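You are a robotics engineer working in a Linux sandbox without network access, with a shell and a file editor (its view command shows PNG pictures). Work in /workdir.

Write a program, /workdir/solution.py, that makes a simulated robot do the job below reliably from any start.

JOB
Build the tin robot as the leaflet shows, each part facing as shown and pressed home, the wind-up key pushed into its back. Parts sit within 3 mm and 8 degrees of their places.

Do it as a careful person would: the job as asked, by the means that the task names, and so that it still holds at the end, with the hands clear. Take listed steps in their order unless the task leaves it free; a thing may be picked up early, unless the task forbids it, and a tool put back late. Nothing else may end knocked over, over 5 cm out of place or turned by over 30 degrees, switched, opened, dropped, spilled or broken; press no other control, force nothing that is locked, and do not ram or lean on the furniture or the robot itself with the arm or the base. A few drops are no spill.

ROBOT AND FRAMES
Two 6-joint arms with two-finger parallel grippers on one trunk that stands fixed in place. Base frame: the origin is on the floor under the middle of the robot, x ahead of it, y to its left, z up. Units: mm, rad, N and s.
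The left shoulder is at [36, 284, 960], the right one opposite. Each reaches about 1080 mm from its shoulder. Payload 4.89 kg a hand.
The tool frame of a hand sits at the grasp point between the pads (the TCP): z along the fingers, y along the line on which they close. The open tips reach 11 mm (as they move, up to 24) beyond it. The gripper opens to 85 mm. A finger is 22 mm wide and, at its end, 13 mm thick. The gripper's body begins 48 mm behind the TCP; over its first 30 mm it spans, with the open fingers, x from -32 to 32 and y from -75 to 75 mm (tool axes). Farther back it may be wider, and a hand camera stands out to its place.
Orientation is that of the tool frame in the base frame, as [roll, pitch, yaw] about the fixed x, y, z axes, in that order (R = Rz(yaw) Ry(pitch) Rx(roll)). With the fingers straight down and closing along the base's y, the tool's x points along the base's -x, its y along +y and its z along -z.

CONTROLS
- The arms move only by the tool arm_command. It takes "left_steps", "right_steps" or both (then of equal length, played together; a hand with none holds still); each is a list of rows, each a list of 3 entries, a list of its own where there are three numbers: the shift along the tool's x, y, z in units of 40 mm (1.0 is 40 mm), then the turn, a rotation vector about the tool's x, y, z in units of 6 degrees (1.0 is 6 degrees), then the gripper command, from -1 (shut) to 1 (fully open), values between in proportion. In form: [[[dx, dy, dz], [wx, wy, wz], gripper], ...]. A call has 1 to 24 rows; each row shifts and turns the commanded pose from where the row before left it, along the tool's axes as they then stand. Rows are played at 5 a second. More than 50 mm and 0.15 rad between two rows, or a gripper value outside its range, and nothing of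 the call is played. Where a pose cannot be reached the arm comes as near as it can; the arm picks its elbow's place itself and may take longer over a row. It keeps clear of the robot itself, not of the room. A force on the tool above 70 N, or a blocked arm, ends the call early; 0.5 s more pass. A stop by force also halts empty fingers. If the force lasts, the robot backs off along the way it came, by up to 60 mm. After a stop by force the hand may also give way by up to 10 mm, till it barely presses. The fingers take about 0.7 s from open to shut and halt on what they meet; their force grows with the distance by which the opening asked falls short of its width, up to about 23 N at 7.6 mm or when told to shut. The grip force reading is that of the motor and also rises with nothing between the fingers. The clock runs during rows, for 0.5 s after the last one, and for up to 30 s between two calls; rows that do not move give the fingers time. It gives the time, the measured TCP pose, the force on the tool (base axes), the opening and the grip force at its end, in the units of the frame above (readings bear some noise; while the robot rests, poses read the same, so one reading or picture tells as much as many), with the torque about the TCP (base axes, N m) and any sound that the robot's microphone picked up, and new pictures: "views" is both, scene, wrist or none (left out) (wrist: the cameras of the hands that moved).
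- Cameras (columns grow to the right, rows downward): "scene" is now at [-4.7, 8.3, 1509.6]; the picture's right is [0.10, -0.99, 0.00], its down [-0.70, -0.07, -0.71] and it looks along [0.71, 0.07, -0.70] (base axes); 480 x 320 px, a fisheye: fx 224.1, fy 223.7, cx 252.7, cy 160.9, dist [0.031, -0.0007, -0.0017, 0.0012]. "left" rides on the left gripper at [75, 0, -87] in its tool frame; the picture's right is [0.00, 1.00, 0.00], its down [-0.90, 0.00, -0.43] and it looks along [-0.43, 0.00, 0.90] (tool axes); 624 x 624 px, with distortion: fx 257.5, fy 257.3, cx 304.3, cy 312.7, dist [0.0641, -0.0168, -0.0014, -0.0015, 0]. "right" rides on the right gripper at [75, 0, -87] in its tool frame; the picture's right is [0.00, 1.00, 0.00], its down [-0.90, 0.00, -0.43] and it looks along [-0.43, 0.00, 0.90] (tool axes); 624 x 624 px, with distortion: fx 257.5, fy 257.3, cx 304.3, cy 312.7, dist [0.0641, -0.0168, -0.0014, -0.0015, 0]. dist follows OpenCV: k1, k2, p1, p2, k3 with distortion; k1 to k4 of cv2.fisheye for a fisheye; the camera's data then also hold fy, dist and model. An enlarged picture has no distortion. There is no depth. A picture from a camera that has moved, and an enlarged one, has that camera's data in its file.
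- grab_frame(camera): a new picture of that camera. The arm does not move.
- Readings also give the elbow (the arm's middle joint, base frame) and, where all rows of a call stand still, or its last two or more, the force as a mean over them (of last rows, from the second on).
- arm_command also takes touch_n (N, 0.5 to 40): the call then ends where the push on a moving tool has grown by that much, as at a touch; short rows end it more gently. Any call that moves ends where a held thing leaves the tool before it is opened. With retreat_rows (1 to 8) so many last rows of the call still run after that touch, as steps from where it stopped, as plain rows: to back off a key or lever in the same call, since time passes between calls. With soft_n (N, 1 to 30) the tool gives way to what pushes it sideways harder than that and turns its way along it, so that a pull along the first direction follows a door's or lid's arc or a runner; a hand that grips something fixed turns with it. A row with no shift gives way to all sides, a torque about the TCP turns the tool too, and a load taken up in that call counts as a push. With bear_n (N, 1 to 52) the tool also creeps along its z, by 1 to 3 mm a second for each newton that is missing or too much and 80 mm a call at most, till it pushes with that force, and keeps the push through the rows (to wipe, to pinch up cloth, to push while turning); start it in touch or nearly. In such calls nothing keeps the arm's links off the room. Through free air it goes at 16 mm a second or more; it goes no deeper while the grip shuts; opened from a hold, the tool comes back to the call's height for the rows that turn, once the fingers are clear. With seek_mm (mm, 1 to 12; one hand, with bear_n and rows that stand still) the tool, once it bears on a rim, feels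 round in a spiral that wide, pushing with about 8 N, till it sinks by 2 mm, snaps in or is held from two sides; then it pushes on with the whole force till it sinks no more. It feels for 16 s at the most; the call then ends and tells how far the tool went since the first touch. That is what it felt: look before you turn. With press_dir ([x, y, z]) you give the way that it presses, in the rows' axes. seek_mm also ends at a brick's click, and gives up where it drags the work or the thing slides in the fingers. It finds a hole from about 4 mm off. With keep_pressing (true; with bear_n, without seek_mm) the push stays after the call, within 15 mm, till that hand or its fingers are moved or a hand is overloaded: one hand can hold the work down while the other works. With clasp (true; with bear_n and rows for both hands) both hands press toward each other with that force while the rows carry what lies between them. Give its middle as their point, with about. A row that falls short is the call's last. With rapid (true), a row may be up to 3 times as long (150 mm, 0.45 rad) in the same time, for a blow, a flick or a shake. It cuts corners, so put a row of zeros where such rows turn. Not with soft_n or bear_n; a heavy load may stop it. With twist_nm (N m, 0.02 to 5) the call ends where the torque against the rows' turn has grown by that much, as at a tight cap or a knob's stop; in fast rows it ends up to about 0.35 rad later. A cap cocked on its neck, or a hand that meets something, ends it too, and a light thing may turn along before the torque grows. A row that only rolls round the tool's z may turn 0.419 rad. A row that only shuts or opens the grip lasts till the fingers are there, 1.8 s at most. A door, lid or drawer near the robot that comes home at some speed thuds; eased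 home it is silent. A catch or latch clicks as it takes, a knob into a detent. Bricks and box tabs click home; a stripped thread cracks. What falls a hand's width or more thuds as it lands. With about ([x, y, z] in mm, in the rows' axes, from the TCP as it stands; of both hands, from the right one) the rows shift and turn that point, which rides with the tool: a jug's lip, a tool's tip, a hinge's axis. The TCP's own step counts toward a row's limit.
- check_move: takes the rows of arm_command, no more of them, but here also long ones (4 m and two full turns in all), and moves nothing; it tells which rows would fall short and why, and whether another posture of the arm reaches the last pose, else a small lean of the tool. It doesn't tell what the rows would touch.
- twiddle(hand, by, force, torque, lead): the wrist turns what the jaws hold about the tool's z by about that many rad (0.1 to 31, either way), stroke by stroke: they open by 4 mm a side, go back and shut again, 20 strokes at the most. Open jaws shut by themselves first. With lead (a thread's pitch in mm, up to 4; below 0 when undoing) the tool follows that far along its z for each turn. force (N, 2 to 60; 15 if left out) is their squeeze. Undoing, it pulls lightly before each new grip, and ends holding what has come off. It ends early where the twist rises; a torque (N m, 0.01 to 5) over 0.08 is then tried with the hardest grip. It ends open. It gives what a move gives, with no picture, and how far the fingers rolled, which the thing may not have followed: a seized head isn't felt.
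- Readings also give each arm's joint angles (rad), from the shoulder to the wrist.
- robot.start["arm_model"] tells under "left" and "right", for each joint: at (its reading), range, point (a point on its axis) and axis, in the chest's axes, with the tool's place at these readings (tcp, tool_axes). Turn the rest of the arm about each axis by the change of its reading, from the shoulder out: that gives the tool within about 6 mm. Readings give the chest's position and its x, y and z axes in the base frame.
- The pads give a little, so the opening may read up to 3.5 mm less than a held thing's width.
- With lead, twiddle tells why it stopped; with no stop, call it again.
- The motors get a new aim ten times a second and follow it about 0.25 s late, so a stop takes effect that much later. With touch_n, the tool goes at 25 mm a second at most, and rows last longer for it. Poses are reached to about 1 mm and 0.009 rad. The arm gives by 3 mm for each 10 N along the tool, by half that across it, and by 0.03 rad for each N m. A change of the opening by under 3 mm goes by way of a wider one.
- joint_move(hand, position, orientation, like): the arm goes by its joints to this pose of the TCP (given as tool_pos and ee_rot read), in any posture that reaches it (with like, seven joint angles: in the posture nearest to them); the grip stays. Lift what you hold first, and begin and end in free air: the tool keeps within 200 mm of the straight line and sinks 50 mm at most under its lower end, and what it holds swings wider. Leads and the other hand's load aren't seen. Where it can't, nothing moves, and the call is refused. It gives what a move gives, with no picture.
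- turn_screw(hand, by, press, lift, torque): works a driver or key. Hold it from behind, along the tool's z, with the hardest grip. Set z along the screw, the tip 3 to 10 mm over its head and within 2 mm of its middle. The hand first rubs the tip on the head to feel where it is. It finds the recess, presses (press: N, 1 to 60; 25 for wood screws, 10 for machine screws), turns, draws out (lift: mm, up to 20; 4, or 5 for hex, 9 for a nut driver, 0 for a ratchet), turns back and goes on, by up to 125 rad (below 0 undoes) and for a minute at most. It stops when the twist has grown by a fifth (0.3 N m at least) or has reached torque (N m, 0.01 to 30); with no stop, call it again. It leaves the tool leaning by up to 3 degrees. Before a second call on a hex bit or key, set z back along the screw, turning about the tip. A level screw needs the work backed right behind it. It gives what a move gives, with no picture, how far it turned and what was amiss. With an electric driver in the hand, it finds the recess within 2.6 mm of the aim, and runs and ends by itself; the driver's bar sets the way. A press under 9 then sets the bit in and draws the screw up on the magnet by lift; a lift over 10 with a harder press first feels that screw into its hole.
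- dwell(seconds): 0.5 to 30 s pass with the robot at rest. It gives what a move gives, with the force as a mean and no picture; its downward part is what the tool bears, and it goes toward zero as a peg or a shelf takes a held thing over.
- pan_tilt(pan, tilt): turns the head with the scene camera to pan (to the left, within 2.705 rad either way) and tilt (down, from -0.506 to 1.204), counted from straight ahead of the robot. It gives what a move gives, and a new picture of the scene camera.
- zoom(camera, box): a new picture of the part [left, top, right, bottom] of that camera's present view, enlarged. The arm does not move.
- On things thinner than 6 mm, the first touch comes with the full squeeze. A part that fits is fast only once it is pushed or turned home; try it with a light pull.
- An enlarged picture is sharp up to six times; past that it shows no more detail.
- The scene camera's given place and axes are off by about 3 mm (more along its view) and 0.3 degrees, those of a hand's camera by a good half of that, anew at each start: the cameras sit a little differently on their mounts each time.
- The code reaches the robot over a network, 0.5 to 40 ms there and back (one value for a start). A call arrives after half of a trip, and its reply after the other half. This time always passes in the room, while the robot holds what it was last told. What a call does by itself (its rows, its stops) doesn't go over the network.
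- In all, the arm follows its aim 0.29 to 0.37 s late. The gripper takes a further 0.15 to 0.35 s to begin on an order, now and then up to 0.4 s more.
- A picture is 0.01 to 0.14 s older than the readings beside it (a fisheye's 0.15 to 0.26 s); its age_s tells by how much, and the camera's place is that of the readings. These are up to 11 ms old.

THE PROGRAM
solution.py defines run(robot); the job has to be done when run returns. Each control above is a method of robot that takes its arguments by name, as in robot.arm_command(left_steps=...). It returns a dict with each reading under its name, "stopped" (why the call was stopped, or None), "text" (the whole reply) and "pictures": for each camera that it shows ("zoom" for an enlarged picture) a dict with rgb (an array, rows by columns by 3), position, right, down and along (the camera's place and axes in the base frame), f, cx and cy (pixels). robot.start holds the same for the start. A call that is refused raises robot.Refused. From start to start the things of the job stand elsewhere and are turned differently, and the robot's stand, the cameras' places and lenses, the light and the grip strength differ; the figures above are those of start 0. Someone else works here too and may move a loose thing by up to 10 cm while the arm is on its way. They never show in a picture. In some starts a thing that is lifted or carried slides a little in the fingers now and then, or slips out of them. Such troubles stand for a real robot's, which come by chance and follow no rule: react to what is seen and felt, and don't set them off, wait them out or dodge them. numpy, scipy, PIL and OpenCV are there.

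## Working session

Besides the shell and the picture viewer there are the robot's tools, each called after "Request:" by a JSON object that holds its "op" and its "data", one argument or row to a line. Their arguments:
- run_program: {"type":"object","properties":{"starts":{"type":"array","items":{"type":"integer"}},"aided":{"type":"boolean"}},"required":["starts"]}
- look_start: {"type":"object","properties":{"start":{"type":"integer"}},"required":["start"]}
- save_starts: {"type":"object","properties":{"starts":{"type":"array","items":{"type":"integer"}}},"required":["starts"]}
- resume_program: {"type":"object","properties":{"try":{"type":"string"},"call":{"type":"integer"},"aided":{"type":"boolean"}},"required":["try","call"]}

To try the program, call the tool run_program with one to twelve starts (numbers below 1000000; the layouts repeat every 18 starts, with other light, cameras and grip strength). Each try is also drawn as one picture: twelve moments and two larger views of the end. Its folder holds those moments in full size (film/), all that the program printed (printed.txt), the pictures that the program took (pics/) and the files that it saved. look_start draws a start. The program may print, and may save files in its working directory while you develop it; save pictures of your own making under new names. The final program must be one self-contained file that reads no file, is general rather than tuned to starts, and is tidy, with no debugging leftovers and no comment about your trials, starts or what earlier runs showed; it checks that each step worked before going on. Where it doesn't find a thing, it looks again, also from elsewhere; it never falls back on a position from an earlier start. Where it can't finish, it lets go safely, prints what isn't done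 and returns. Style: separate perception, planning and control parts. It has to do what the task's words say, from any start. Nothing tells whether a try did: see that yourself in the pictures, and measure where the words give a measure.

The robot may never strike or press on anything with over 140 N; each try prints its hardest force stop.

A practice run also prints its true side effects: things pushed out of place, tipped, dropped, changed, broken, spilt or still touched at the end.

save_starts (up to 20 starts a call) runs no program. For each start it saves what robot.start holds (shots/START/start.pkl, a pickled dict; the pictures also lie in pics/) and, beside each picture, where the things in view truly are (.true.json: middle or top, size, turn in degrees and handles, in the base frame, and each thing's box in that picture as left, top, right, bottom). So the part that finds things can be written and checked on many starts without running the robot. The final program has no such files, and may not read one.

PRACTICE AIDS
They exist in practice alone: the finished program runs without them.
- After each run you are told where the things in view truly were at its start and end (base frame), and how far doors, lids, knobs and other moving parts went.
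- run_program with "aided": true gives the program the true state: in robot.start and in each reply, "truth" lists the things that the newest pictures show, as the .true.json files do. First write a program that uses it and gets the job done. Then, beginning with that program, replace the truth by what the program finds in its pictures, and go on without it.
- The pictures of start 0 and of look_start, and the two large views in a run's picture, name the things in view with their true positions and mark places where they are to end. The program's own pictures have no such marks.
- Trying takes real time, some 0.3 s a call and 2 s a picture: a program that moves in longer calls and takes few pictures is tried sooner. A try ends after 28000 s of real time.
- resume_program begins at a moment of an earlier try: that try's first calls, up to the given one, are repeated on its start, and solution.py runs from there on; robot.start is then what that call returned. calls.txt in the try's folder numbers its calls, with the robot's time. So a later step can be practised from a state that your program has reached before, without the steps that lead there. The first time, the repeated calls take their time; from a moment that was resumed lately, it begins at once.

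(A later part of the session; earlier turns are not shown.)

```bash
cd /workdir; ls; ls src dev runs | head -100; wc -l src/*.py; cat build.sh
```

```text
__pycache__
build.sh
dev
pics
runs
shots
solution.py
src
start0
truth.py
dev:
__pycache__
after_hip.pkl
ba0.py
colours.pkl
core.py
ed.py
fake.py
fing.pkl
fit0.pkl
geom0.py
grip.pkl
lib0.py
models0.py
ov.py
show.py
src_ctx3
st.py
t1.py
tiles
tr.py
trace.py
views0.pkl
xlib.py

runs:
002_start1
003_start0
004_start0
005_start0
006_start0
007_start0
008_start0
009_start0
010_start0
010_start11
010_start7
011_start0
012_start0
013_start0
014_start0
015_start0
016_start0
017_start0
018_start0
019_start1
019_start2
019_start3
019_start4
019_start5
019_start6
019_start8
019_start9
020_start0
020_start10
020_start11
020_start12
020_start13
020_start14
020_start15
020_start16
020_start17
020_start7
021_start0
022_start0
023_start2
024_start2
025_start0

src:
a_shapes.py
b_fit.py
c_find.py
d_plan.py
e_grasp.py
f_control.py
g_job.py
  350 src/a_shapes.py
  218 src/b_fit.py
  218 src/c_find.py
  180 src/d_plan.py
  230 src/e_grasp.py
  149 src/f_control.py
  549 src/g_job.py
 1894 total
#!/bin/bash
# build.sh [dev [python lines]]: concatenates src into solution.py, with "dev" also the tracing harness
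cd /workdir; cat src/[a-z]_*.py > dev/core.py; cp dev/core.py solution.py
if [ "$1" = dev ]; then cat dev/trace.py >> solution.py; shift; for l in "$@"; do if [ -f "$l" ]; then cat "$l"; else echo "$l"; fi; done >> solution.py; fi
python3 -m py_compile solution.py
```

```bash
cd /workdir; cat src/d_plan.py src/e_grasp.py
```

```text
# ----------------------------------------------------------------- planning

DOWN = np.diag([-1.0, 1.0, -1.0, 1.0])
MIRROR = np.diag([1.0, -1.0, 1.0, 1.0])
SHOULDER = np.array([60.0, 420.0, 960.0])
JOINT_RANGE = np.array([[-2.9, 2.9], [-1.6, 1.9], [0.2, 2.75], [-1.08, 4.7], [0.3, 2.84], [-2.98, 2.98]])


def tool_at(point, yaw=0.0, tilt=0.0):
    """A tool pose, fingers down. The camera looks toward yaw; tilt swings the fingers that way."""
    return shift(*point) @ turn(z=yaw) @ turn(y=-tilt) @ DOWN


def viewpoint(target, yaw, elevation, distance):
    """The tool pose whose camera looks at the target, toward yaw and down by elevation."""
    tool = tool_at((0, 0, 0), yaw, np.pi / 2 - 0.4457 - elevation)
    return shift(*(target - apply(tool @ CAMERA_IN_TOOL, (0, 0, distance)))) @ tool


def solve_arm(hand, tool):
    """Joint angles (elbow up) and the boxes of wrist and forearm; None beyond reach."""
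    if hand == 'right':
        tool = MIRROR @ tool @ MIRROR
    x, z = tool[:3, 0], tool[:3, 2]
    wrist = tool[:3, 3] - 242.1 * z - SHOULDER
    if np.hypot(*wrist[:2]) < 200:
        return None
    heading = np.arctan2(wrist[1], wrist[0]) + np.arcsin(134 / np.hypot(*wrist[:2]))
    out, side = np.array([[np.cos(heading), np.sin(heading), 0], [-np.sin(heading), np.cos(heading), 0]])
    axis = np.array([-z[2] * side[1], z[2] * side[0], z[0] * side[1] - z[1] * side[0]])
    bend = np.arctan2(norm(axis), -z @ side)
    axis /= norm(axis) + 1e-9
    knuckle = wrist - 100 * axis
    cosine = ((knuckle @ out) ** 2 + knuckle[2] ** 2 - 425 ** 2 - 392 ** 2) / (2 * 425 * 392)
    if abs(cosine) > 1:
        return None
    elbow = np.arccos(cosine)
    lift = np.arctan2(knuckle @ out, knuckle[2]) - np.arctan2(392 * np.sin(elbow), 425 + 392 * cosine)
    roll = np.arctan2(-tool[:3, 1] @ axis, -x @ axis)
    joints = np.array([-heading, lift, elbow, lift + elbow + np.arctan2(axis[2], axis @ out), bend, roll])
    if (joints < JOINT_RANGE[:, 0]).any() or (joints > JOINT_RANGE[:, 1]).any():
        return None
    forearm = np.sin(lift + elbow) * out + (0, 0, np.cos(lift + elbow))
    across = np.cos(lift + elbow) * out - (0, 0, np.sin(lift + elbow))
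    third = axis[2] * out - (0, 0, axis @ out)
    centres = SHOULDER + np.array([wrist - 55 * axis, knuckle + 60 * side, knuckle + 127 * side - 196 * forearm])
    axes = np.array([[axis, side, third], [axis, side, third], [forearm, side, across]])
    halves = np.array([[100, 41, 41], [42, 125, 42], [235, 50, 50]], float)
    flip = (1, -1, 1) if hand == 'right' else 1
    return joints, Boxes(centres * flip, axes * flip, halves)


class Boxes:
    """Oriented boxes: centres, axes (as rows) and half sizes."""

    def __init__(self, centres, axes, halves):
        self.centres, self.axes, self.halves = centres, axes, halves

    @classmethod
    def of(cls, blocks):
        spans = np.sort(np.array(blocks, float).reshape(-1, 3, 2), axis=2)
        return cls(spans.mean(2), np.tile(np.eye(3), (len(spans), 1, 1)), np.diff(spans)[..., 0] / 2)

    @classmethod
    def join(cls, groups):
        groups = [cls.of([]), *groups]
        return cls(*(np.concatenate([getattr(g, name) for g in groups]) for name in ('centres', 'axes', 'halves')))

    def at(self, pose):
        return Boxes(apply(pose, self.centres), self.axes @ pose[:3, :3].T, self.halves)

    def gap(self, other, enough=40.0):
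        """The clearance to other boxes by separating axes, up to enough."""
        own = np.einsum('nk,nkj->nj', self.halves, np.abs(self.axes))
        theirs = np.einsum('nk,nkj->nj', other.halves, np.abs(other.axes))
        apart = other.centres - self.centres[:, None]
        i, j = np.nonzero((np.abs(apart) - own[:, None] - theirs).max(2) < enough)
        if not len(i):
            return enough
        a, b = self.axes[i], other.axes[j]
        crossed = np.cross(a[:, :, None], b[:, None]).reshape(-1, 9, 3)
        size = norm(crossed, axis=2, keepdims=True)
        ways = np.concatenate([a, b, np.where(size > 0.05, crossed / (size + 1e-9), a[:, :1])], 1)
        gaps = np.abs(np.einsum('nwj,nj->nw', ways, apart[i, j]))
        gaps -= np.einsum('nwk,nk->nw', np.abs(ways @ a.transpose(0, 2, 1)), self.halves[i])
        gaps -= np.einsum('nwk,nk->nw', np.abs(ways @ b.transpose(0, 2, 1)), other.halves[j])
        return min(enough, gaps.max(1).min())


def rough_boxes(kind):
    """A few boxes around a part, in its own frame."""
    shape = SHAPES[kind]
    groups = {'feet': [(0, 3), (1,), (4,), (2,), (5,)], 'yoke': [(0,), (1,), (5, 8), (6, 9)], 'arm': [(0,), range(1, 10)],
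              'key': [(0,), (1,), (2, 3)], 'chest': [(1, 5), (0, 4, 8)], 'head': [(0, 3, 4, 7), (1, 2, 6)],
              'aerial': [(0,), (1, 2)], 'hip': [(0, 1), (2, 4)]}.get(kind, [range(len(shape.solids))])
    clouds = [np.vstack([shape.solids[k][1] for k in group]) for group in groups]
    return Boxes.of([np.c_[cloud.min(0), cloud.max(0)] for cloud in clouds])


PART_BOXES = {kind: rough_boxes(kind) for kind in SHAPES}
TABLE_BOX = Boxes.of([((400, 1600), (-1500, 1500), (TABLE_Z - 300, TABLE_Z))])


def boxes_of(things):
    return Boxes.join([PART_BOXES[thing.kind].at(thing.pose) for thing in things])


def lean_and_yaw(tool):
    """A tool's orientation as a turn about the vertical followed by a lean."""
    z = tool[:3, 2]
    lean = np.array([z[1], -z[0], 0]) * np.arccos(np.clip(-z[2], -1, 1)) / (np.hypot(z[0], z[1]) + 1e-9)
    return lean, yaw_of(turn(*-lean) @ tool @ DOWN)


def between(start, end, step=45.0, angle=0.14, laps=0):
    """Poses on the straight way from start (left out) to end; laps adds full turns of yaw."""
    (lean_a, yaw_a), (lean_b, yaw_b) = lean_and_yaw(start), lean_and_yaw(end)
    spin = wrap(yaw_b - yaw_a) + 2 * np.pi * laps
    way = end[:3, 3] - start[:3, 3]
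    count = int(max(norm(way) / step, np.hypot(spin, norm(lean_b - lean_a)) * 1.05 / angle)) + 1
    return [shift(*start[:3, 3] + s * way) @ turn(*lean_a + s * (lean_b - lean_a)) @ turn(z=yaw_a + s * spin) @ DOWN
            for s in np.arange(1, count + 1) / count]


def routes(hand, start, end):
    """Ways from start to end, the plainest first: straight, over the top, or by way of open air."""
    def raised(tool, height):
        """The pose lifted to a height, and drawn in toward the shoulder as far as the reach asks."""
        inward = (SHOULDER * (1, sign, 1) - tool[:3, 3]) * (1, 1, 0)
        poses = [shift(*inward * share + (0, 0, max(height - tool[2, 3], 0))) @ tool for share in np.arange(0, 0.3, 0.02)]
        return next((pose for pose in poses if solve_arm(hand, pose)), poses[0])

    sign = 1 if hand == 'left' else -1
    stops = [[]] + [[raised(start, z), raised(end, z)] for z in (860, 900, 950, 1000, 1050, 1100)]
    for z in (900, 1000, 1060):
        for x, y in ((640, 300), (560, 120), (760, 330), (520, 0)):
            stops.append([raised(start, z), tool_at((x, sign * y, z + 30)), raised(end, z)])
    for via in stops:
        path, corners = [], [start, *via, end]
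        for a, b in zip(corners, corners[1:]):
            if np.abs(a - b).max() > 1e-3:
                rolls = [solve_arm(hand, pose) for pose in (a, b)]
                laps = 0
                if all(rolls):
                    roll = (rolls[1][0][5] - rolls[0][0][5]) * sign
                    spin = wrap(lean_and_yaw(b)[1] - lean_and_yaw(a)[1])
                    laps = round((roll - spin) / (2 * np.pi))
                path += between(a, b, laps=laps)
        yield path or [end]


def clearance(hand, tool, carried, obstacles, enough=40.0):
    """Least gap of the arm and of what it carries (boxes in the tool frame); None beyond reach."""
    solved = solve_arm(hand, tool)
    return solved and Boxes.join([solved[1], carried.at(tool)]).gap(obstacles, enough)


def find_route(hand, start, end, carried, obstacles, margin):
    """A path on which the arm keeps its margin, or as much of it as it has near the ends."""
    ends = [(pose[:3, 3], clearance(hand, pose, carried, obstacles) or 0.0) for pose in (start, end)]
    if not solve_arm(hand, end):
        return None
    for path in routes(hand, start, end):
        roll, before = None, start
        for pose in path:
            solved = solve_arm(hand, pose)
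            if not solved or (roll is not None and abs(solved[0][5] - roll) > 1):
                break
            roll = solved[0][5]
            tests = between(before, pose, step=18.0, angle=0.16)
            needs = [min(margin, *(gap - 1 + 0.03 * norm(t[:3, 3] - p) for p, gap in ends)) for t in tests]
            if solved[1].gap(obstacles) < needs[-1] or \
                    any(carried.at(t).gap(obstacles, margin) < need for t, need in zip(tests, needs)):
                break
            before = pose
        else:
            return path
    return None


# The grip for fitting a part: its closing axis, the width there, the height of the fingertips, and its place.
Grip = collections.namedtuple('Grip', 'axis width height x y', defaults=(0.0, 0.0))
GRIPS = {
    'feet': Grip('x', 52, 60, 0, 6.2), 'lamp': Grip('x', 17.9, 2), 'leg': Grip('y', 30, 30),
    'hip': Grip('y', 57, 2.5, 0, -1.6), 'motor': Grip('y', 27.8, 22), 'chest': Grip('y', 50, 42),
    'panel': Grip('x', 40.2, 25.5, 0, -14.6), 'key': Grip('x', 38.8, 1.5, 0, 25), 'yoke': Grip('y', 10.4, 31.7),
    'arm': Grip('y', 27.8, 17), 'collar': Grip('y', 28.1, 1.5), 'head': Grip('y', 39.6, 14),
    'beacon': Grip('y', 19.8, 2), 'aerial': Grip('y', 12, 2, 4, 0),
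}

# A step: the part's seat in the frame of the feet, how deep it goes in, the most force (N) to use
# on its catch (none if it has no catch), and the side from which it comes.
Step = collections.namedtuple('Step', 'kind seat depth catch side', defaults=(0, (0, 0, 1)))
STEPS = [
    Step('feet', np.eye(4), 0),
    *(Step('lamp', shift(s * 22, -25, 15.9), 7, 26) for s in SIDES),
    *(Step('leg', shift(s * 22, 6.2, 15.9), 66) for s in SIDES),
    Step('hip', shift(0, 6.2, 70), 12, 26),
    Step('motor', shift(0, 6.2, 86.2), 8),
    Step('chest', shift(0, 6.2, 86), 8, 26),
    Step('panel', shift(0, -19.7, 98.3), 23.2),
    Step('key', shift(0, 31.7, 109), 34.5, 0, (0, 1, 0)),
    Step('yoke', shift(0, 6.2, 125.7), 22.3, 26),
    *(Step('arm', shift(s * 52.4, 6.2, 130.7), 10, 12) for s in SIDES),
    Step('collar', shift(0, 6.2, 155.7), 20.6),
    Step('head', shift(0, 6.2, 164.7), 11.6, 26),
    Step('beacon', shift(0, 6.2, 200.7), 7, 26),
    *(Step('aerial', shift(s * 18.6, 6.2, 200.7) @ turn(z=np.pi * (s < 0)), 7, 20) for s in SIDES),
]
PARTS = [step.kind for step in STEPS]
LIFT = shift(z=82)
OVER_PARTS = TABLE_BOX.at(shift(z=66))

# A grasp: pose is the part's pose, turned by its symmetry, and grip the tool's pose in that frame.
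Grasp = collections.namedtuple('Grasp', 'hand pose grip width opening')


@functools.lru_cache(maxsize=None)
def hand_boxes(width):
    return Boxes.of(hand_blocks(width))


def from_above(axis, flip):
    return tool_at((0, 0, 0), flip + np.pi / 2 * (axis == 'x'))


def fitting_grips(kind):
    """The grip for fitting, either way round: its cost, the tool's pose in the part's frame, and the width."""
    grip = GRIPS[kind]
    place = shift(grip.x, grip.y, grip.height + fingertip(grip.width))
    return [(0.0, place @ from_above(grip.axis, flip), grip.width) for flip in (0.0, np.pi)]


@functools.lru_cache(maxsize=None)
def pinches(kind, axis, angle, flip):
    """Where pads from one direction hold a part squarely: their frame, and each pinch's cost, fingertip place and width."""
    shape, span = SHAPES[kind], 100
    frame = shift(*shape.centre) @ turn(**{axis: angle}) @ from_above(axis, flip)
    cloud = apply(inv(frame), shape.cloud)
    sides = np.full((2, 2 * span, 2 * span), -99.0)
    for side, sign in zip(sides, SIDES):
        np.maximum.at(side, tuple(cloud[:, ::2].round().astype(int).T + span), sign * cloud[:, 1])
    low, high = maximum_filter(sides, (1, 27, 41))
    thickness = maximum_filter(sides, (1, 3, 3)).sum(0)
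    held, well_held = (maximum_filter(thickness, pad) > low + high - 0.3 for pad in ((17, 31), (7, 25)))
    x, tip = np.mgrid[-span:span, 18 - span:18 + span]
    nearest = np.where(sides[0] > -99, tip - 18, span).min(1)
    clear = tip < np.minimum(minimum_filter1d(nearest, 45) + 38, nearest.min() + 56)[:, None]
    cost = np.abs(x) / 10 + np.abs(tip - 8) / 20 + ~well_held + np.abs(high - low) / 20
    good = held & clear & (low + high > 9) & (low + high < 76)
    return frame, cost[good], np.stack([x, (high - low) / 2, tip], -1)[good], (low + high)[good]


def carrying_grips(kind, start, end):
    """Grips that take a part from one pose on the table and leave it at another, or within 2.5 mm above it."""
    count = 24 if start[2, :3] @ end[2, :3] > 0.9 else 48
    for axis, k, flip in itertools.product('x' if kind in ROUND else 'xy', range(count), (0.0, np.pi)):
        angle = 2 * np.pi * k / count
        way = turn(**{axis: angle}) @ from_above(axis, flip)
        if all((pose @ way)[2, 2] < -0.48 and abs((pose @ way)[2, 1]) < 0.18 for pose in (start, end)):
            frame, cost, tips, widths = pinches(kind, axis, angle, flip)
            for tool, least in ((start @ frame, 1.6), (end @ frame, -2.5)):
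                lowest = apply(tool, tips)[:, 2] - TABLE_Z - 11 * abs(tool[2, 0]) - (widths / 2 + 16) * abs(tool[2, 1])
                tilt = np.arccos(min(-tool[2, 2], 1))
                cost = cost + tilt * (1 + 2 * tilt) + np.where(lowest > least, 0.5 * (2 - lowest).clip(0), np.inf)
            for _ in range(2):
                if np.isfinite(cost).any():
                    best = cost.argmin()
                    yield 1 + cost[best], frame @ shift(*tips[best] - (0, 0, fingertip(widths[best]))), widths[best]
                    cost = np.where(norm(tips - tips[best], axis=1) < 14, np.inf, cost)


def strain(hand, tool):
    """How awkward a pose is for the arm; None near the end of its reach or of the wrist's travel."""
    solved = solve_arm(hand, tool)
    if not solved or solved[0][2] < 0.36 or abs(solved[0][5]) > 2.85:
        return None
    return abs(solved[0][5]) + 0.5 / solved[0][2]


def access(hand, tool, opening, obstacles):
    """The clearance of an open hand that comes straight down to this pose; below zero where it cannot."""
    boxes = hand_boxes(round(opening))
    poses = [shift(z=s * LIFT[2, 3]) @ tool for s in (0, 0.5, 1)]
    if strain(hand, poses[0]) is None or strain(hand, poses[-1]) is None or \
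            Boxes.join([Boxes.of(hand_blocks(opening)[:4]).at(tool), solve_arm(hand, tool)[1]]).gap(TABLE_BOX) < 12:
        return -1.0
    return min(clearance(hand, pose, boxes, obstacles, 15.0) or -1.0 for pose in poses)


def grasps(thing, grips, obstacles):
    """Ways to take a part with these grips, and their costs."""
    spins = 12 if thing.spins else 2 if thing.kind == 'motor' and thing.upright else 1
    for (cost, grip, width), hand, spin in itertools.product(grips, HANDS, range(spins)):
        pose = thing.pose @ turn(z=2 * np.pi * spin / spins)
        for play in (10, 6, 4):
            opening = min(width + 2 * play, 85)
            room = access(hand, pose @ grip, opening, obstacles)
            if room > 0.4 * play:
                yield cost + strain(hand, pose @ grip) + 20 / room + (10 - play) / 2, Grasp(hand, pose, grip, width, opening)
            if room > 0.4 * play or room <= -1 and strain(hand, pose @ grip) is None:
                break


def withdrawn(step, distance):
    """A part's pose in the frame of the feet, so far short of its seat."""
    return shift(*np.multiply(step.side, distance)) @ step.seat


def toy_at(feet, count):
    """The toy of so many parts with its feet at this pose."""
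    return [Thing(step.kind, feet @ step.seat) for step in STEPS[:count]]


class World:
    """What the robot believes: the room, the loose parts, and the toy as far as it is built."""

    def __init__(self, room):
        self.room, self.loose, self.toy, self.site = room, [], [], None

    @property
    def things(self):
        return self.loose + self.toy

    @property
    def missing(self):
        return collections.Counter(PARTS) - collections.Counter(thing.kind for thing in self.things)

    @property
    def stand(self):
        """The pose of the toy's feet, or where they are to be."""
        return self.toy[0].pose if self.toy else self.site

    def others(self, thing):
        return [other for other in self.things if other is not thing]

    def obstacles(self, but=None, toy=None):
        things = [thing for thing in self.loose if thing is not but] + (self.toy if toy is None else toy)
        return Boxes.join([boxes_of(things), self.room.boxes])

    def fitting_grasps(self, thing, step, toy=None):
        """Grasps, with their costs, by which a part can be taken from where it is and seated."""
        for cost, grasp in grasps(thing, fitting_grips(thing.kind) if thing.upright else (), self.obstacles(thing.origin, toy)):
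            strains = [strain(grasp.hand, self.stand @ withdrawn(step, d) @ grasp.grip) for d in (0, step.depth + 16)]
            if None not in strains:
                yield cost + strains[0], grasp

    def ready(self, thing):
        """Whether a part can be fitted from where it is once its turn has come."""
        count = max(k for k, kind in enumerate(PARTS) if kind == thing.kind)
        return any(self.fitting_grasps(thing, STEPS[count], toy_at(self.stand, count)))

    def choose_site(self):
        """The place for the toy, facing the robot, that has fewest parts in its way."""
        def cost(site):
            distances = np.array([norm((thing.middle - site[:3, 3])[:2]) - thing.shape.radius / 2
                                  for thing in self.loose if thing.kind != 'feet'])
            return ramp(-distances, -125, -75).sum() + abs(site[1, 3]) / 70 + max(self.room.front + 130 - site[0, 3], 0) / 30

        self.site = min((on_table(x, y, -np.pi / 2) for x in range(660, 731, 10) for y in range(-60, 61, 15)), key=cost)

    def in_the_way(self):
        """Loose parts that lie on the site, or so near it that the growing toy would shut them in."""
        yard = Boxes.of([((-68, 68), (-62, 58), (0, 60))]).at(self.stand)
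        return [thing for thing in self.loose if thing.kind != 'feet' and (
            boxes_of([thing]).gap(yard) < 0 or norm((thing.middle - self.stand[:3, 3])[:2]) < 170 and not self.ready(thing))]

    def free_spots(self, thing, rest):
        """For spots of open table off the site, the handiest first: the poses in which a part may be left there."""
        others, lying = self.obstacles(thing), Thing(thing.kind, rest)
        spots = np.array([(x, y, TABLE_Z) for x in range(620, 900, 30) for y in range(-480, 481, 30)], float)
        spots = spots[self.room.holds(spots, thing.shape.radius + 35) & (norm(spots - self.stand[:3, 3], axis=1) > 175)]
        cost = norm(spots - thing.middle, axis=1) + 2 * np.abs(spots[:, 0] - self.room.front - 170)
        for spot in spots[np.argsort(cost)]:
            placed = [Thing(thing.kind, on_table(*spot[:2], yaw) @ shift(*-lying.middle[:2]) @ rest, thing)
                      for yaw in np.arange(8) * np.pi / 4]
            poses = [t.pose for t in placed if boxes_of([t]).gap(others) > 34 and (not t.upright or self.ready(t))]
            if poses:
                yield poses

    def plan_move(self, thing, rest, spots=None):
        """A grasp, and a pose in this rest to which it can bring a part, among the spots or on open table; or None."""
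        obstacles = self.obstacles(thing)
        grips = list(carrying_grips(thing.kind, thing.pose, on_table(0, 0) @ rest))
        grips += fitting_grips(thing.kind) if thing.upright else []
        options = sorted(grasps(thing, grips, obstacles), key=lambda option: option[0])[:40]
        for poses in itertools.islice(spots or self.free_spots(thing, rest), 25 if options else 0):
            plans = [(cost + awkward + norm(rotvec(pose @ inv(grasp.pose))) / 2, grasp, pose)
                     for pose, (cost, grasp) in itertools.product(poses, options)
                     if (awkward := strain(grasp.hand, pose @ grasp.grip)) is not None]
            for _, grasp, pose in sorted(plans, key=lambda plan: plan[0]):
                if access(grasp.hand, pose @ grasp.grip, grasp.opening, obstacles) > 6:
                    return grasp, pose
        return None

    def plan_betterment(self, thing):
        """A move that stands a part up where it can be fitted from, else one toward that, else of a neighbour."""
        def moves(part):
            for rest in rests(part.kind):
                if rest[2, 2] > part.pose[2, 2] + 0.45 or rest[2, 2] == 1 or rest[2, :3] @ part.pose[2, :3] > 0.99:
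                    yield self.plan_move(part, rest)

        neighbours = sorted(self.loose, key=lambda other: norm(other.middle - thing.middle))
        for part in (other for other in neighbours if norm(other.middle - thing.middle) < 130):
            plan = next(filter(None, moves(part)), None)
            if plan:
                return part, *plan
        return None
```

```bash
cd /workdir; cat src/f_control.py; sed -n 1,290p src/g_job.py
```

```text
# ------------------------------------------------------------------ control

class Trouble(Exception):
    """A step did not go as planned."""


class Hand:
    """One arm with its gripper and camera. Its load, if any, has the pose hold in the tool frame."""

    def __init__(self, body, name):
        self.body, self.name, self.sign = body, name, 1 if name == 'left' else -1
        self.lens = body.robot.start['pictures'][name]
        self.error, self.offset, self.looks = np.zeros(7), np.zeros(3), 0
        self.asked = 85.0
        self.load = self.hold = self.grasp = None

    def reading(self, name):
        return self.body.state[f'{self.name}_{name}']

    @property
    def other(self):
        return self.body.hands[HANDS[self.name == HANDS[0]]]

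    @property
    def tool(self):
        """The tool's pose as read, brought in line with the camera's."""
        pose = shift(*self.offset + self.reading('tool_pos'))
        pose[:3, :3] = Rotation.from_euler('xyz', self.reading('ee_rot')).as_matrix()
        return pose

    @property
    def width(self):
        return self.reading('grip_width')

    @property
    def carried(self):
        """Boxes round the hand and its load, in the tool frame."""
        if self.load:
            return Boxes.join([hand_boxes(round(self.width)), PART_BOXES[self.load.kind].at(self.hold)])
        return Boxes.join([hand_boxes(round(self.width)), hand_boxes(round(self.asked))])

    @property
    def bulk(self):
        """Ample boxes round the forearm, the hand and its load."""
        solved = solve_arm(self.name, self.tool)
        boxes = Boxes.join([self.carried.at(self.tool), *(solved[1:] if solved else ())])
        return Boxes(boxes.centres, boxes.axes, boxes.halves + 14)

    def check_load(self):
        """Notice a load that has left the fingers, or that hangs in them by a thinner place."""
        load = self.load
        if load and self.width < self.grasp.width - 5:
            top = apply(self.hold, load.shape.points)[:, 2].min()
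            self.hold = shift(z=max(fingertip(self.width) - 3 - top, 0)) @ self.hold
            self.load, self.grasp = load if self.width > 1.5 else None, self.grasp._replace(width=self.width)
            raise Trouble(f'the {load.kind} slipped')

    def rows(self, path):
        rows, before = [], self.tool
        for pose in path:
            step = inv(before) @ pose
            rows.append([(step[:3, 3] / 40).tolist(), (rotvec(step) / np.radians(6)).tolist(), self.asked / 42.5 - 1])
            before = pose
        return rows

    def play(self, path, **options):
        """Follow a path; returns why the arm stopped early, or None."""
        while path:
            stopped = self.body.command({self.name: self.rows(path[:24])}, **options)
            if stopped:
                return stopped
            path = path[24:] and between(self.tool, path[24]) + path[25:]
        return None

    def glide(self, *legs, **options):
        """Go straight along legs, each a pose and the mm a row; a compliant call lands more exactly than a plain one."""
        path = [self.tool]
        for pose, step in legs:
            path += between(path[-1], pose, step)
        return self.play(path[1:], soft_n=30, **options)

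    def rise(self, height):
        self.glide((shift(z=height) @ self.tool, 20))

    def settle(self, target, within=0.45):
        for _ in range(3):
            off = inv(target) @ self.tool
            if norm(off[:2, 3]) < within and abs(off[2, 3]) < 2 * within and norm(rotvec(off)) < 0.01:
                break
            self.glide((target, 12))

    def fingers(self, width):
        self.asked = float(np.clip(width, 0, 85))
        self.play([self.tool] * 2)

    def bear(self, force, rows=5, **options):
        """Press along the tool's z."""
        self.play([self.tool] * rows, bear_n=force, **options)

    def look(self, point, radius):
        """An enlarged picture of the ball around a point."""
        local = apply(inv(self.tool @ CAMERA_IN_TOOL), point)
        flat = local[:2] / max(local[2], 20)
        k1, k2 = self.lens['dist'][:2]
        spread = min(flat @ flat, 2.0)
        bent = flat * (1 + k1 * spread + k2 * spread ** 2)
        size = len(self.lens['rgb'])
        half = int(np.clip(radius / max(local[2], 20) * self.lens['f'] * np.sqrt(1 + spread), size / 12, size / 2 - 1))
        u, v = np.clip(bent * self.lens['f'] + (self.lens['cx'], self.lens['cy']), half, size - half).astype(int).tolist()
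        reply = self.body.call('zoom', camera=self.name, box=[u - half, v - half, u + half, v + half])
        self.looks += 1
        self.offset = self.offset + (reply['pictures']['zoom']['position'] - (self.tool @ CAMERA_IN_TOOL)[:3, 3]) / self.looks
        hands = [(hand.name, hand.tool, hand.width) for hand in self.body.hands.values()]
        return View(reply['pictures']['zoom'], self.name, self.error, hands)


class Body:
    """The robot with its latest readings and the sounds that it has heard."""

    def __init__(self, robot):
        self.robot, self.state, self.sounds = robot, robot.start, set()
        self.hands = {name: Hand(self, name) for name in HANDS}

    def call(self, control, **arguments):
        try:
            reply = getattr(self.robot, control)(**arguments)
        except self.robot.Refused as refusal:
            raise Trouble(f'a call was refused: {refusal}') from refusal
        self.sounds.update(re.findall(r'\w+', ' '.join(re.findall(r'heard:(.*)', reply['text']))))
        return reply

    def command(self, rows, **options):
        """Play rows for one or both hands; returns why the arms stopped early, or None."""
        self.state = self.call('arm_command', **{name + '_steps': r for name, r in rows.items()}, **options)
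        for hand in self.hands.values():
            hand.check_load()
        return self.state['stopped']

    def together(self, goals):
        """Move both hands straight to their goals through open air."""
        paths = {name: between(self.hands[name].tool, goal) for name, goal in goals.items()}
        count = max(map(len, paths.values())) + 2
        for first in range(0, count, 24):
            rows = {name: self.hands[name].rows((path + path[-1:] * count)[first:min(first + 24, count)])
                    for name, path in paths.items()}
            if self.command(rows):
                raise Trouble('an arm was stopped in open air')


# ---------------------------------------------------------------------- job

TILES = ((675, 410), (950, 410), (950, 140), (675, 140))
CAMERA_SLACK = (2.0, 2.0, 3.0, 0.006, 0.006, 0.006, 0.003)
CAMERA_DRIFT = (0.3, 0.3, 0.3, 0.002, 0.002, 0.002, 1e-4)
TOY_SLACK = (2, 2, 0.2, 2e-3, 2e-3, 0.04)
HELD_SLACK = (0.7, 0.5, 0.8, 0.008, 0.015, 0.015)
SLID_SLACK = (3, 0.5, 4, 0.01, 0.12, 0.02)
SEATED_SLACK = (0.4, 0.4, 0.4, 0.03, 0.03, 0.04)
PART_SEEN, TOY_SEEN = 0.3, 0.24
HOVER = 14.0
PATIENCE = 8


def overlook(point):
    """A tool pose from which the camera sees the table far around a point."""
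    eye = (viewpoint(np.asarray(point, float), 0, np.radians(70), 400) @ CAMERA_IN_TOOL)[:3, 3]
    tool = tool_at((0, 0, 0), 0, np.radians(20))
    return shift(*eye - apply(tool, CAMERA_IN_TOOL[:3, 3])) @ tool


def around(point, radius):
    """A test of whether points lie within a distance of this one, seen from above."""
    return lambda points: norm((points - point)[..., :2], axis=-1) < radius


class Traveller:
    """Gets the hands about, clear of the things and of each other."""

    def __init__(self, robot):
        self.body = Body(robot)
        self.hands = self.body.hands
        self.world = None

    def obstacles(self):
        return Boxes.join([self.world.obstacles(), OVER_PARTS])

    def route(self, hand, start, goal):
        bulk = hand.other.bulk
        obstacles = Boxes.join([self.obstacles(), bulk])
        if (clearance(hand.name, goal, hand.carried, bulk) or 0) > 8:
            return find_route(hand.name, start, goal, hand.carried, obstacles, 16) or \
                find_route(hand.name, start, goal, hand.carried, obstacles, 10)
        return None

    def travel(self, hand, goal, lift=False):
        """Go to a pose above the loose parts, if asked after rising straight up; returns whether there was a way."""
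        rise = between(hand.tool, LIFT @ hand.tool, 28) if lift else []
        path = self.route(hand, rise[-1] if lift else hand.tool, goal)
        if path and hand.play(rise + rise[-1:] + path + [goal] * 2):
            raise Trouble(f'the {hand.name} hand was stopped on its way')
        return bool(path)

    def go(self, hand, goal, lift=False):
        """Travel, with the other hand making way if need be."""
        if not (self.travel(hand, goal, lift) or self.park(hand.other) and self.travel(hand, goal, lift)):
            raise Trouble(f'the {hand.name} hand has no free way')

    def park(self, hand):
        goal = tool_at((600, hand.sign * 400, 1020))
        return np.abs(goal - hand.tool)[:3, 3].max() < 20 or self.travel(hand, goal)

    def can_stand(self, hand, tool):
        """Whether a hand has room at a pose, the other hand aside."""
        return strain(hand.name, tool) is not None and clearance(hand.name, tool, hand.carried, self.obstacles()) > 20

    def headroom(self, hand, tool):
        """How far above a pose the hand is clear of the toy and of whatever may stand on the table."""
        obstacles = Boxes.join([boxes_of(self.world.toy), OVER_PARTS])
        return next((z for z in range(0, 240, 4) if hand.carried.at(shift(z=z) @ tool).gap(obstacles) > 13.5), 0)

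    def take_stand(self, hands, target, angles, distance, blockers):
        """Stand one of the hands where it sees a point, from the first of the angles (yaw, elevation) that serves."""
        ring, options = lathe([(12, 4)], target, sides=8), []
        for rank, ((yaw, elevation), hand) in enumerate(itertools.product(angles, hands)):
            pose = viewpoint(target, yaw, elevation, distance)
            if self.can_stand(hand, pose):
                eye = (pose @ CAMERA_IN_TOOL)[:3, 3]
                hidden = sum(t.shape.hides(apply(inv(t.pose), ring), apply(inv(t.pose), eye)).sum() for t in blockers)
                options.append((rank / len(hands) + 2 * hidden, hand, pose))
        for _, hand, pose in sorted(options, key=lambda option: option[0]):
            if np.abs(pose - hand.tool)[:3, 3].max() < 15 or self.travel(hand, pose) or \
                    len(hands) > 1 and self.park(hand.other) and self.travel(hand, pose):
                return hand
        return None

    def nearest_first(self, point):
        return sorted(self.hands.values(), key=lambda hand: -hand.sign * point[1])


class Observer(Traveller):
    """Takes pictures from fitting places and keeps the world up to date with them."""

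    surveyed = False

    def wide_views(self):
        """Pictures of the whole table, taken with both hands."""
        if self.world:
            for hand in self.hands.values():
                self.go(hand, overlook((TILES[0][0], hand.sign * TILES[0][1], TABLE_Z)))
        views = []
        for x, y in TILES:
            points = {name: (x, hand.sign * y, TABLE_Z) for name, hand in self.hands.items()}
            self.body.together({name: overlook(point) for name, point in points.items()})
            views += [self.hands[name].look(point, 205) for name, point in points.items()]
        return views

    def close_view(self, thing, yaws, radius):
        """A list with a close picture of a loose part, taken toward one of the yaws; empty if no hand gets there."""
        angles = itertools.product(yaws, (0.7, 0.95))
        hand = self.take_stand(self.nearest_first(thing.middle), thing.middle, angles, 220, self.world.others(thing))
        return [hand.look(thing.middle, radius)] if hand else []

    def look_around(self):
        """Find everything anew; what is missing is sought from other sides as well."""
        views = self.wide_views()
        if self.surveyed:
            self.update(views)
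        else:
            self.survey(views)
        self.search(views)
        for (x, y), side in itertools.product(TILES[::-1], SIDES):
            point, aside = np.array([x, side * y, TABLE_Z]), np.random.default_rng().choice(SIDES)
            angles = itertools.product((aside, -aside, aside / 2), (1.0, 0.8))
            if self.world.missing and (hand := self.take_stand(self.nearest_first(point), point, angles, 400, ())):
                self.search([hand.look(point, 190)])

    def survey(self, views):
        """Find the parts, correct both cameras on them, and tell fronts from backs."""
        self.world = world = World(Room(views))
        world.loose += find_parts(views, PARTS, world.room.holds)
        self.calibrate(views)
        self.calibrate(views + [view for hand in self.hands.values() for view in self.circle(hand)])
        for thing in world.loose:
            self.tell_front(thing)
        self.surveyed = True

    def calibrate(self, views):
        fit([on_its_rest(thing, 5, 0.1) for thing in self.world.loose], views, camera_slack=CAMERA_SLACK, reach=4.0, gap=2.0)
        for view in views:
            self.hands[view.camera].error = view.error

    def circle(self, hand):
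        """Close pictures of one large part from several sides, or of another if that one is gone."""
        def stands(thing):
            poses = [viewpoint(thing.middle, yaw, elevation, distance) for yaw, elevation, distance in
                     ((np.pi / 2, 0.95, 190), (0, 0.7, 200), (-np.pi / 2, 0.95, 190), (np.pi, 1.15, 250))]
            return sorted((pose for pose in poses if self.can_stand(hand, pose)), key=lambda p: solve_arm(hand.name, p)[0][5])

        views, large = [], [thing for thing in self.world.loose if thing.kind not in ROUND]
        large.sort(key=lambda thing: -len(stands(thing)) - thing.shape.radius / 50 - hand.sign * thing.middle[1] / 400)
        for target in large[:3]:
            for pose in stands(target):
                self.go(hand, pose)
                view = hand.look(target.middle, 100)
                if polish(Thing(target.kind, target.pose), [view], self.world.others(target)) < 0.45:
                    break
                views.append(view)
            else:
                break
        return views

    def tell_front(self, thing):
        """Look squarely at the front or back of a part that is nearly alike on both."""
        if thing.kind in ('hip', 'chest', 'head') and thing.upright:
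            yaws = [yaw_of(thing.pose) - side * np.pi / 2 + aside for aside in (0.2, -0.2, 0.8, -0.8, 1.1, -1.1) for side in SIDES]
            if views := self.close_view(thing, yaws, 2 * thing.shape.radius):
                polish(thing, views, self.world.others(thing))

    def update(self, views):
        """Measure the toy again, and forget the loose parts that are no longer in their places."""
        def tried(stand):
            toy = Group(toy_at(stand, len(world.toy)), (6, 6, 0.01, 1e-4, 1e-4, 0.1))
            seek(toy, views, world.loose)
            fit([toy], views, world.loose, reach=0.9, gap=2.0)
            return toy.share, toy.things

        world = self.world
        if len(world.toy) == 1:
            world.loose.append(world.toy.pop())
        if world.toy:
            fits = [tried(on_table(*world.stand[:2, 3], yaw_of(world.stand)))]
            if fits[0][0] < PART_SEEN:
                seeds = [p for view in views for p in proposals(view, ['feet'], around(world.stand[:3, 3], 160))]
                seeds.sort(key=lambda seed: -seed[0])
                fits += [tried(feet.pose @ turn(z=flip)) for _, feet in seeds[:5] for flip in (0, np.pi)]
            world.toy = max(fits, key=lambda found: found[0])[1]
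        world.loose = [thing for thing in world.loose if polish(thing, views, world.others(thing)) > 0.55]

    def search(self, views):
        """Look in these pictures for the missing parts, however they lie, and at each find from close by."""
        world = self.world
        finds = list(find_parts(views, world.missing.elements(), world.room.holds, world.things, toppled=True))
        world.loose += finds
        for find in finds:
            close = [view for side in SIDES for view in self.close_view(
                find, side * np.array([0.8, 1.4, 2.0, 0.3, 2.6]), max(70, 2 * find.shape.radius))]
            if close:
                world.loose.remove(find)
                for thing in find_parts(close, [find.kind], around(find.middle, 45), world.things, toppled=True):
                    world.loose.append(thing)
                    self.tell_front(thing)

    def sight(self, hand, thing):
        """Measure a part on the table from close by; one that is not there is forgotten."""
        view, group = hand.look(thing.middle, thing.shape.radius + 18), on_its_rest(thing, 2.0, 0.05)
        seek(group, [view], self.world.things, 600)
        fit([group], [view], self.world.things, reach=0.5)
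        if group.share < PART_SEEN:
            self.world.loose.remove(thing)
            raise Trouble(f'the {thing.kind} is not where it should be')

    def watch(self, hand, step):
        """Stand a free hand where its camera sees a step's seat from the side."""
        seat = (self.world.stand @ withdrawn(step, step.depth))[:3, 3]
        azimuths = (100, 85, 70) if step.kind == 'key' else (45, 60, 30, 75)
        angles = np.radians(list(itertools.product(azimuths, (20, 32)))) * (-hand.sign, 1)
        self.take_stand([hand], seat, angles, 290, self.world.loose)

    def toy_group(self, step):
        """The toy, set level about a step's seat, as a group that may have slid, most of all along a sideways push."""
        world, seat = self.world, step.seat[:3, 3]
        stand = on_table(*apply(world.stand, seat)[:2], yaw_of(world.stand)) @ shift(-seat[0], -seat[1])
        world.toy = toy_at(stand, len(world.toy))
        return Group(world.toy, np.add(TOY_SLACK, (0, 2 * step.side[1], 0, 0, 0, 0)), stand)

    def line_up(self, hand, step):
        """Measure the toy and a hand's load with both cameras."""
        load, toy = hand.load, self.toy_group(step)
        load.pose = hand.tool @ hand.hold
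        point = ((self.world.stand @ withdrawn(step, step.depth - 10))[:3, 3] + load.middle) / 2
        views = [each.look(point, max(60, norm(load.middle - point) + load.shape.radius + 8)) for each in (hand, hand.other)]
        blockers, part = self.world.things + [load], Group([load], HELD_SLACK, hand.tool)
        seek(toy, views, blockers, 600)
        seek(part, views, blockers, 600)
        fit([toy, part], views, blockers, CAMERA_DRIFT, reach=0.9)
        slid = Group([Thing(load.kind, load.pose)], SLID_SLACK, hand.tool @ shift(z=fingertip(hand.width) - 8))
        seek(slid, views, self.world.things)
        fit([slid], views, self.world.things, reach=0.9)
        if slid.share > part.share + 0.05:
            part, load.pose = slid, slid.things[0].pose
        if toy.share < TOY_SEEN or part.share < PART_SEEN:
            raise Trouble(f'the toy or the held {load.kind} is not as expected')
        hand.hold = inv(hand.tool) @ load.pose

    def shortfalls(self, views, indices):
        """How far these parts of the toy are short of their seats; None for one that is not seen."""
        world, toy, results = self.world, self.toy_group(STEPS[indices[0]]), []
        seek(toy, views, world.things, 600)
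        fit([toy], views, world.things, reach=0.9, gap=1.5)
        for step, thing in ((STEPS[k], world.toy[k]) for k in indices):
            copy = Thing(thing.kind, world.stand @ withdrawn(step, 1.5))
            slack = np.add(SEATED_SLACK, (*np.multiply(step.side, 3), 0, 0, 0))
            part = Group([copy], slack, shift(*copy.middle) @ turn(z=yaw_of(world.stand)))
            seek(part, views, world.others(thing), 900)
            fit([part], views, world.others(thing), reach=0.9)
            way = (copy.middle - thing.middle) @ world.stand[:3, :3]
            results.append(way @ step.side if part.share >= PART_SEEN else None)
        return results

    def inspect(self, watcher):
        """How far the toy's newest part is short of its seat, or None; in doubt the other hand looks as well."""
        index, views = len(self.world.toy) - 1, []
        for hand in (watcher, watcher.other):
            self.watch(hand, STEPS[index])
            thing = self.world.toy[index]
            views.append(hand.look(thing.middle, max(60, thing.shape.radius + 20)))
            short, = self.shortfalls(views, [index])
            if short is not None and short < 1.5:
                break
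        return short


class Handler(Observer):
    """Takes parts from the table and sets them down."""

    def take(self, thing, grasp):
        hand = self.hands[grasp.hand]
        thing.pose, hand.asked = grasp.pose, grasp.opening
        self.go(hand, LIFT @ thing.pose @ grasp.grip)
        self.sight(hand, thing)
        tool = thing.pose @ grasp.grip
        if hand.glide((shift(z=LIFT[2, 3] - 8) @ tool, 12), (tool, 5), touch_n=6):
            raise Trouble(f'something is in the way of the {thing.kind}')
        hand.settle(tool, 0.8)
        hand.fingers(0)
        self.world.loose.remove(thing)
        if not -3.5 < hand.width - grasp.width < 2.5:
```

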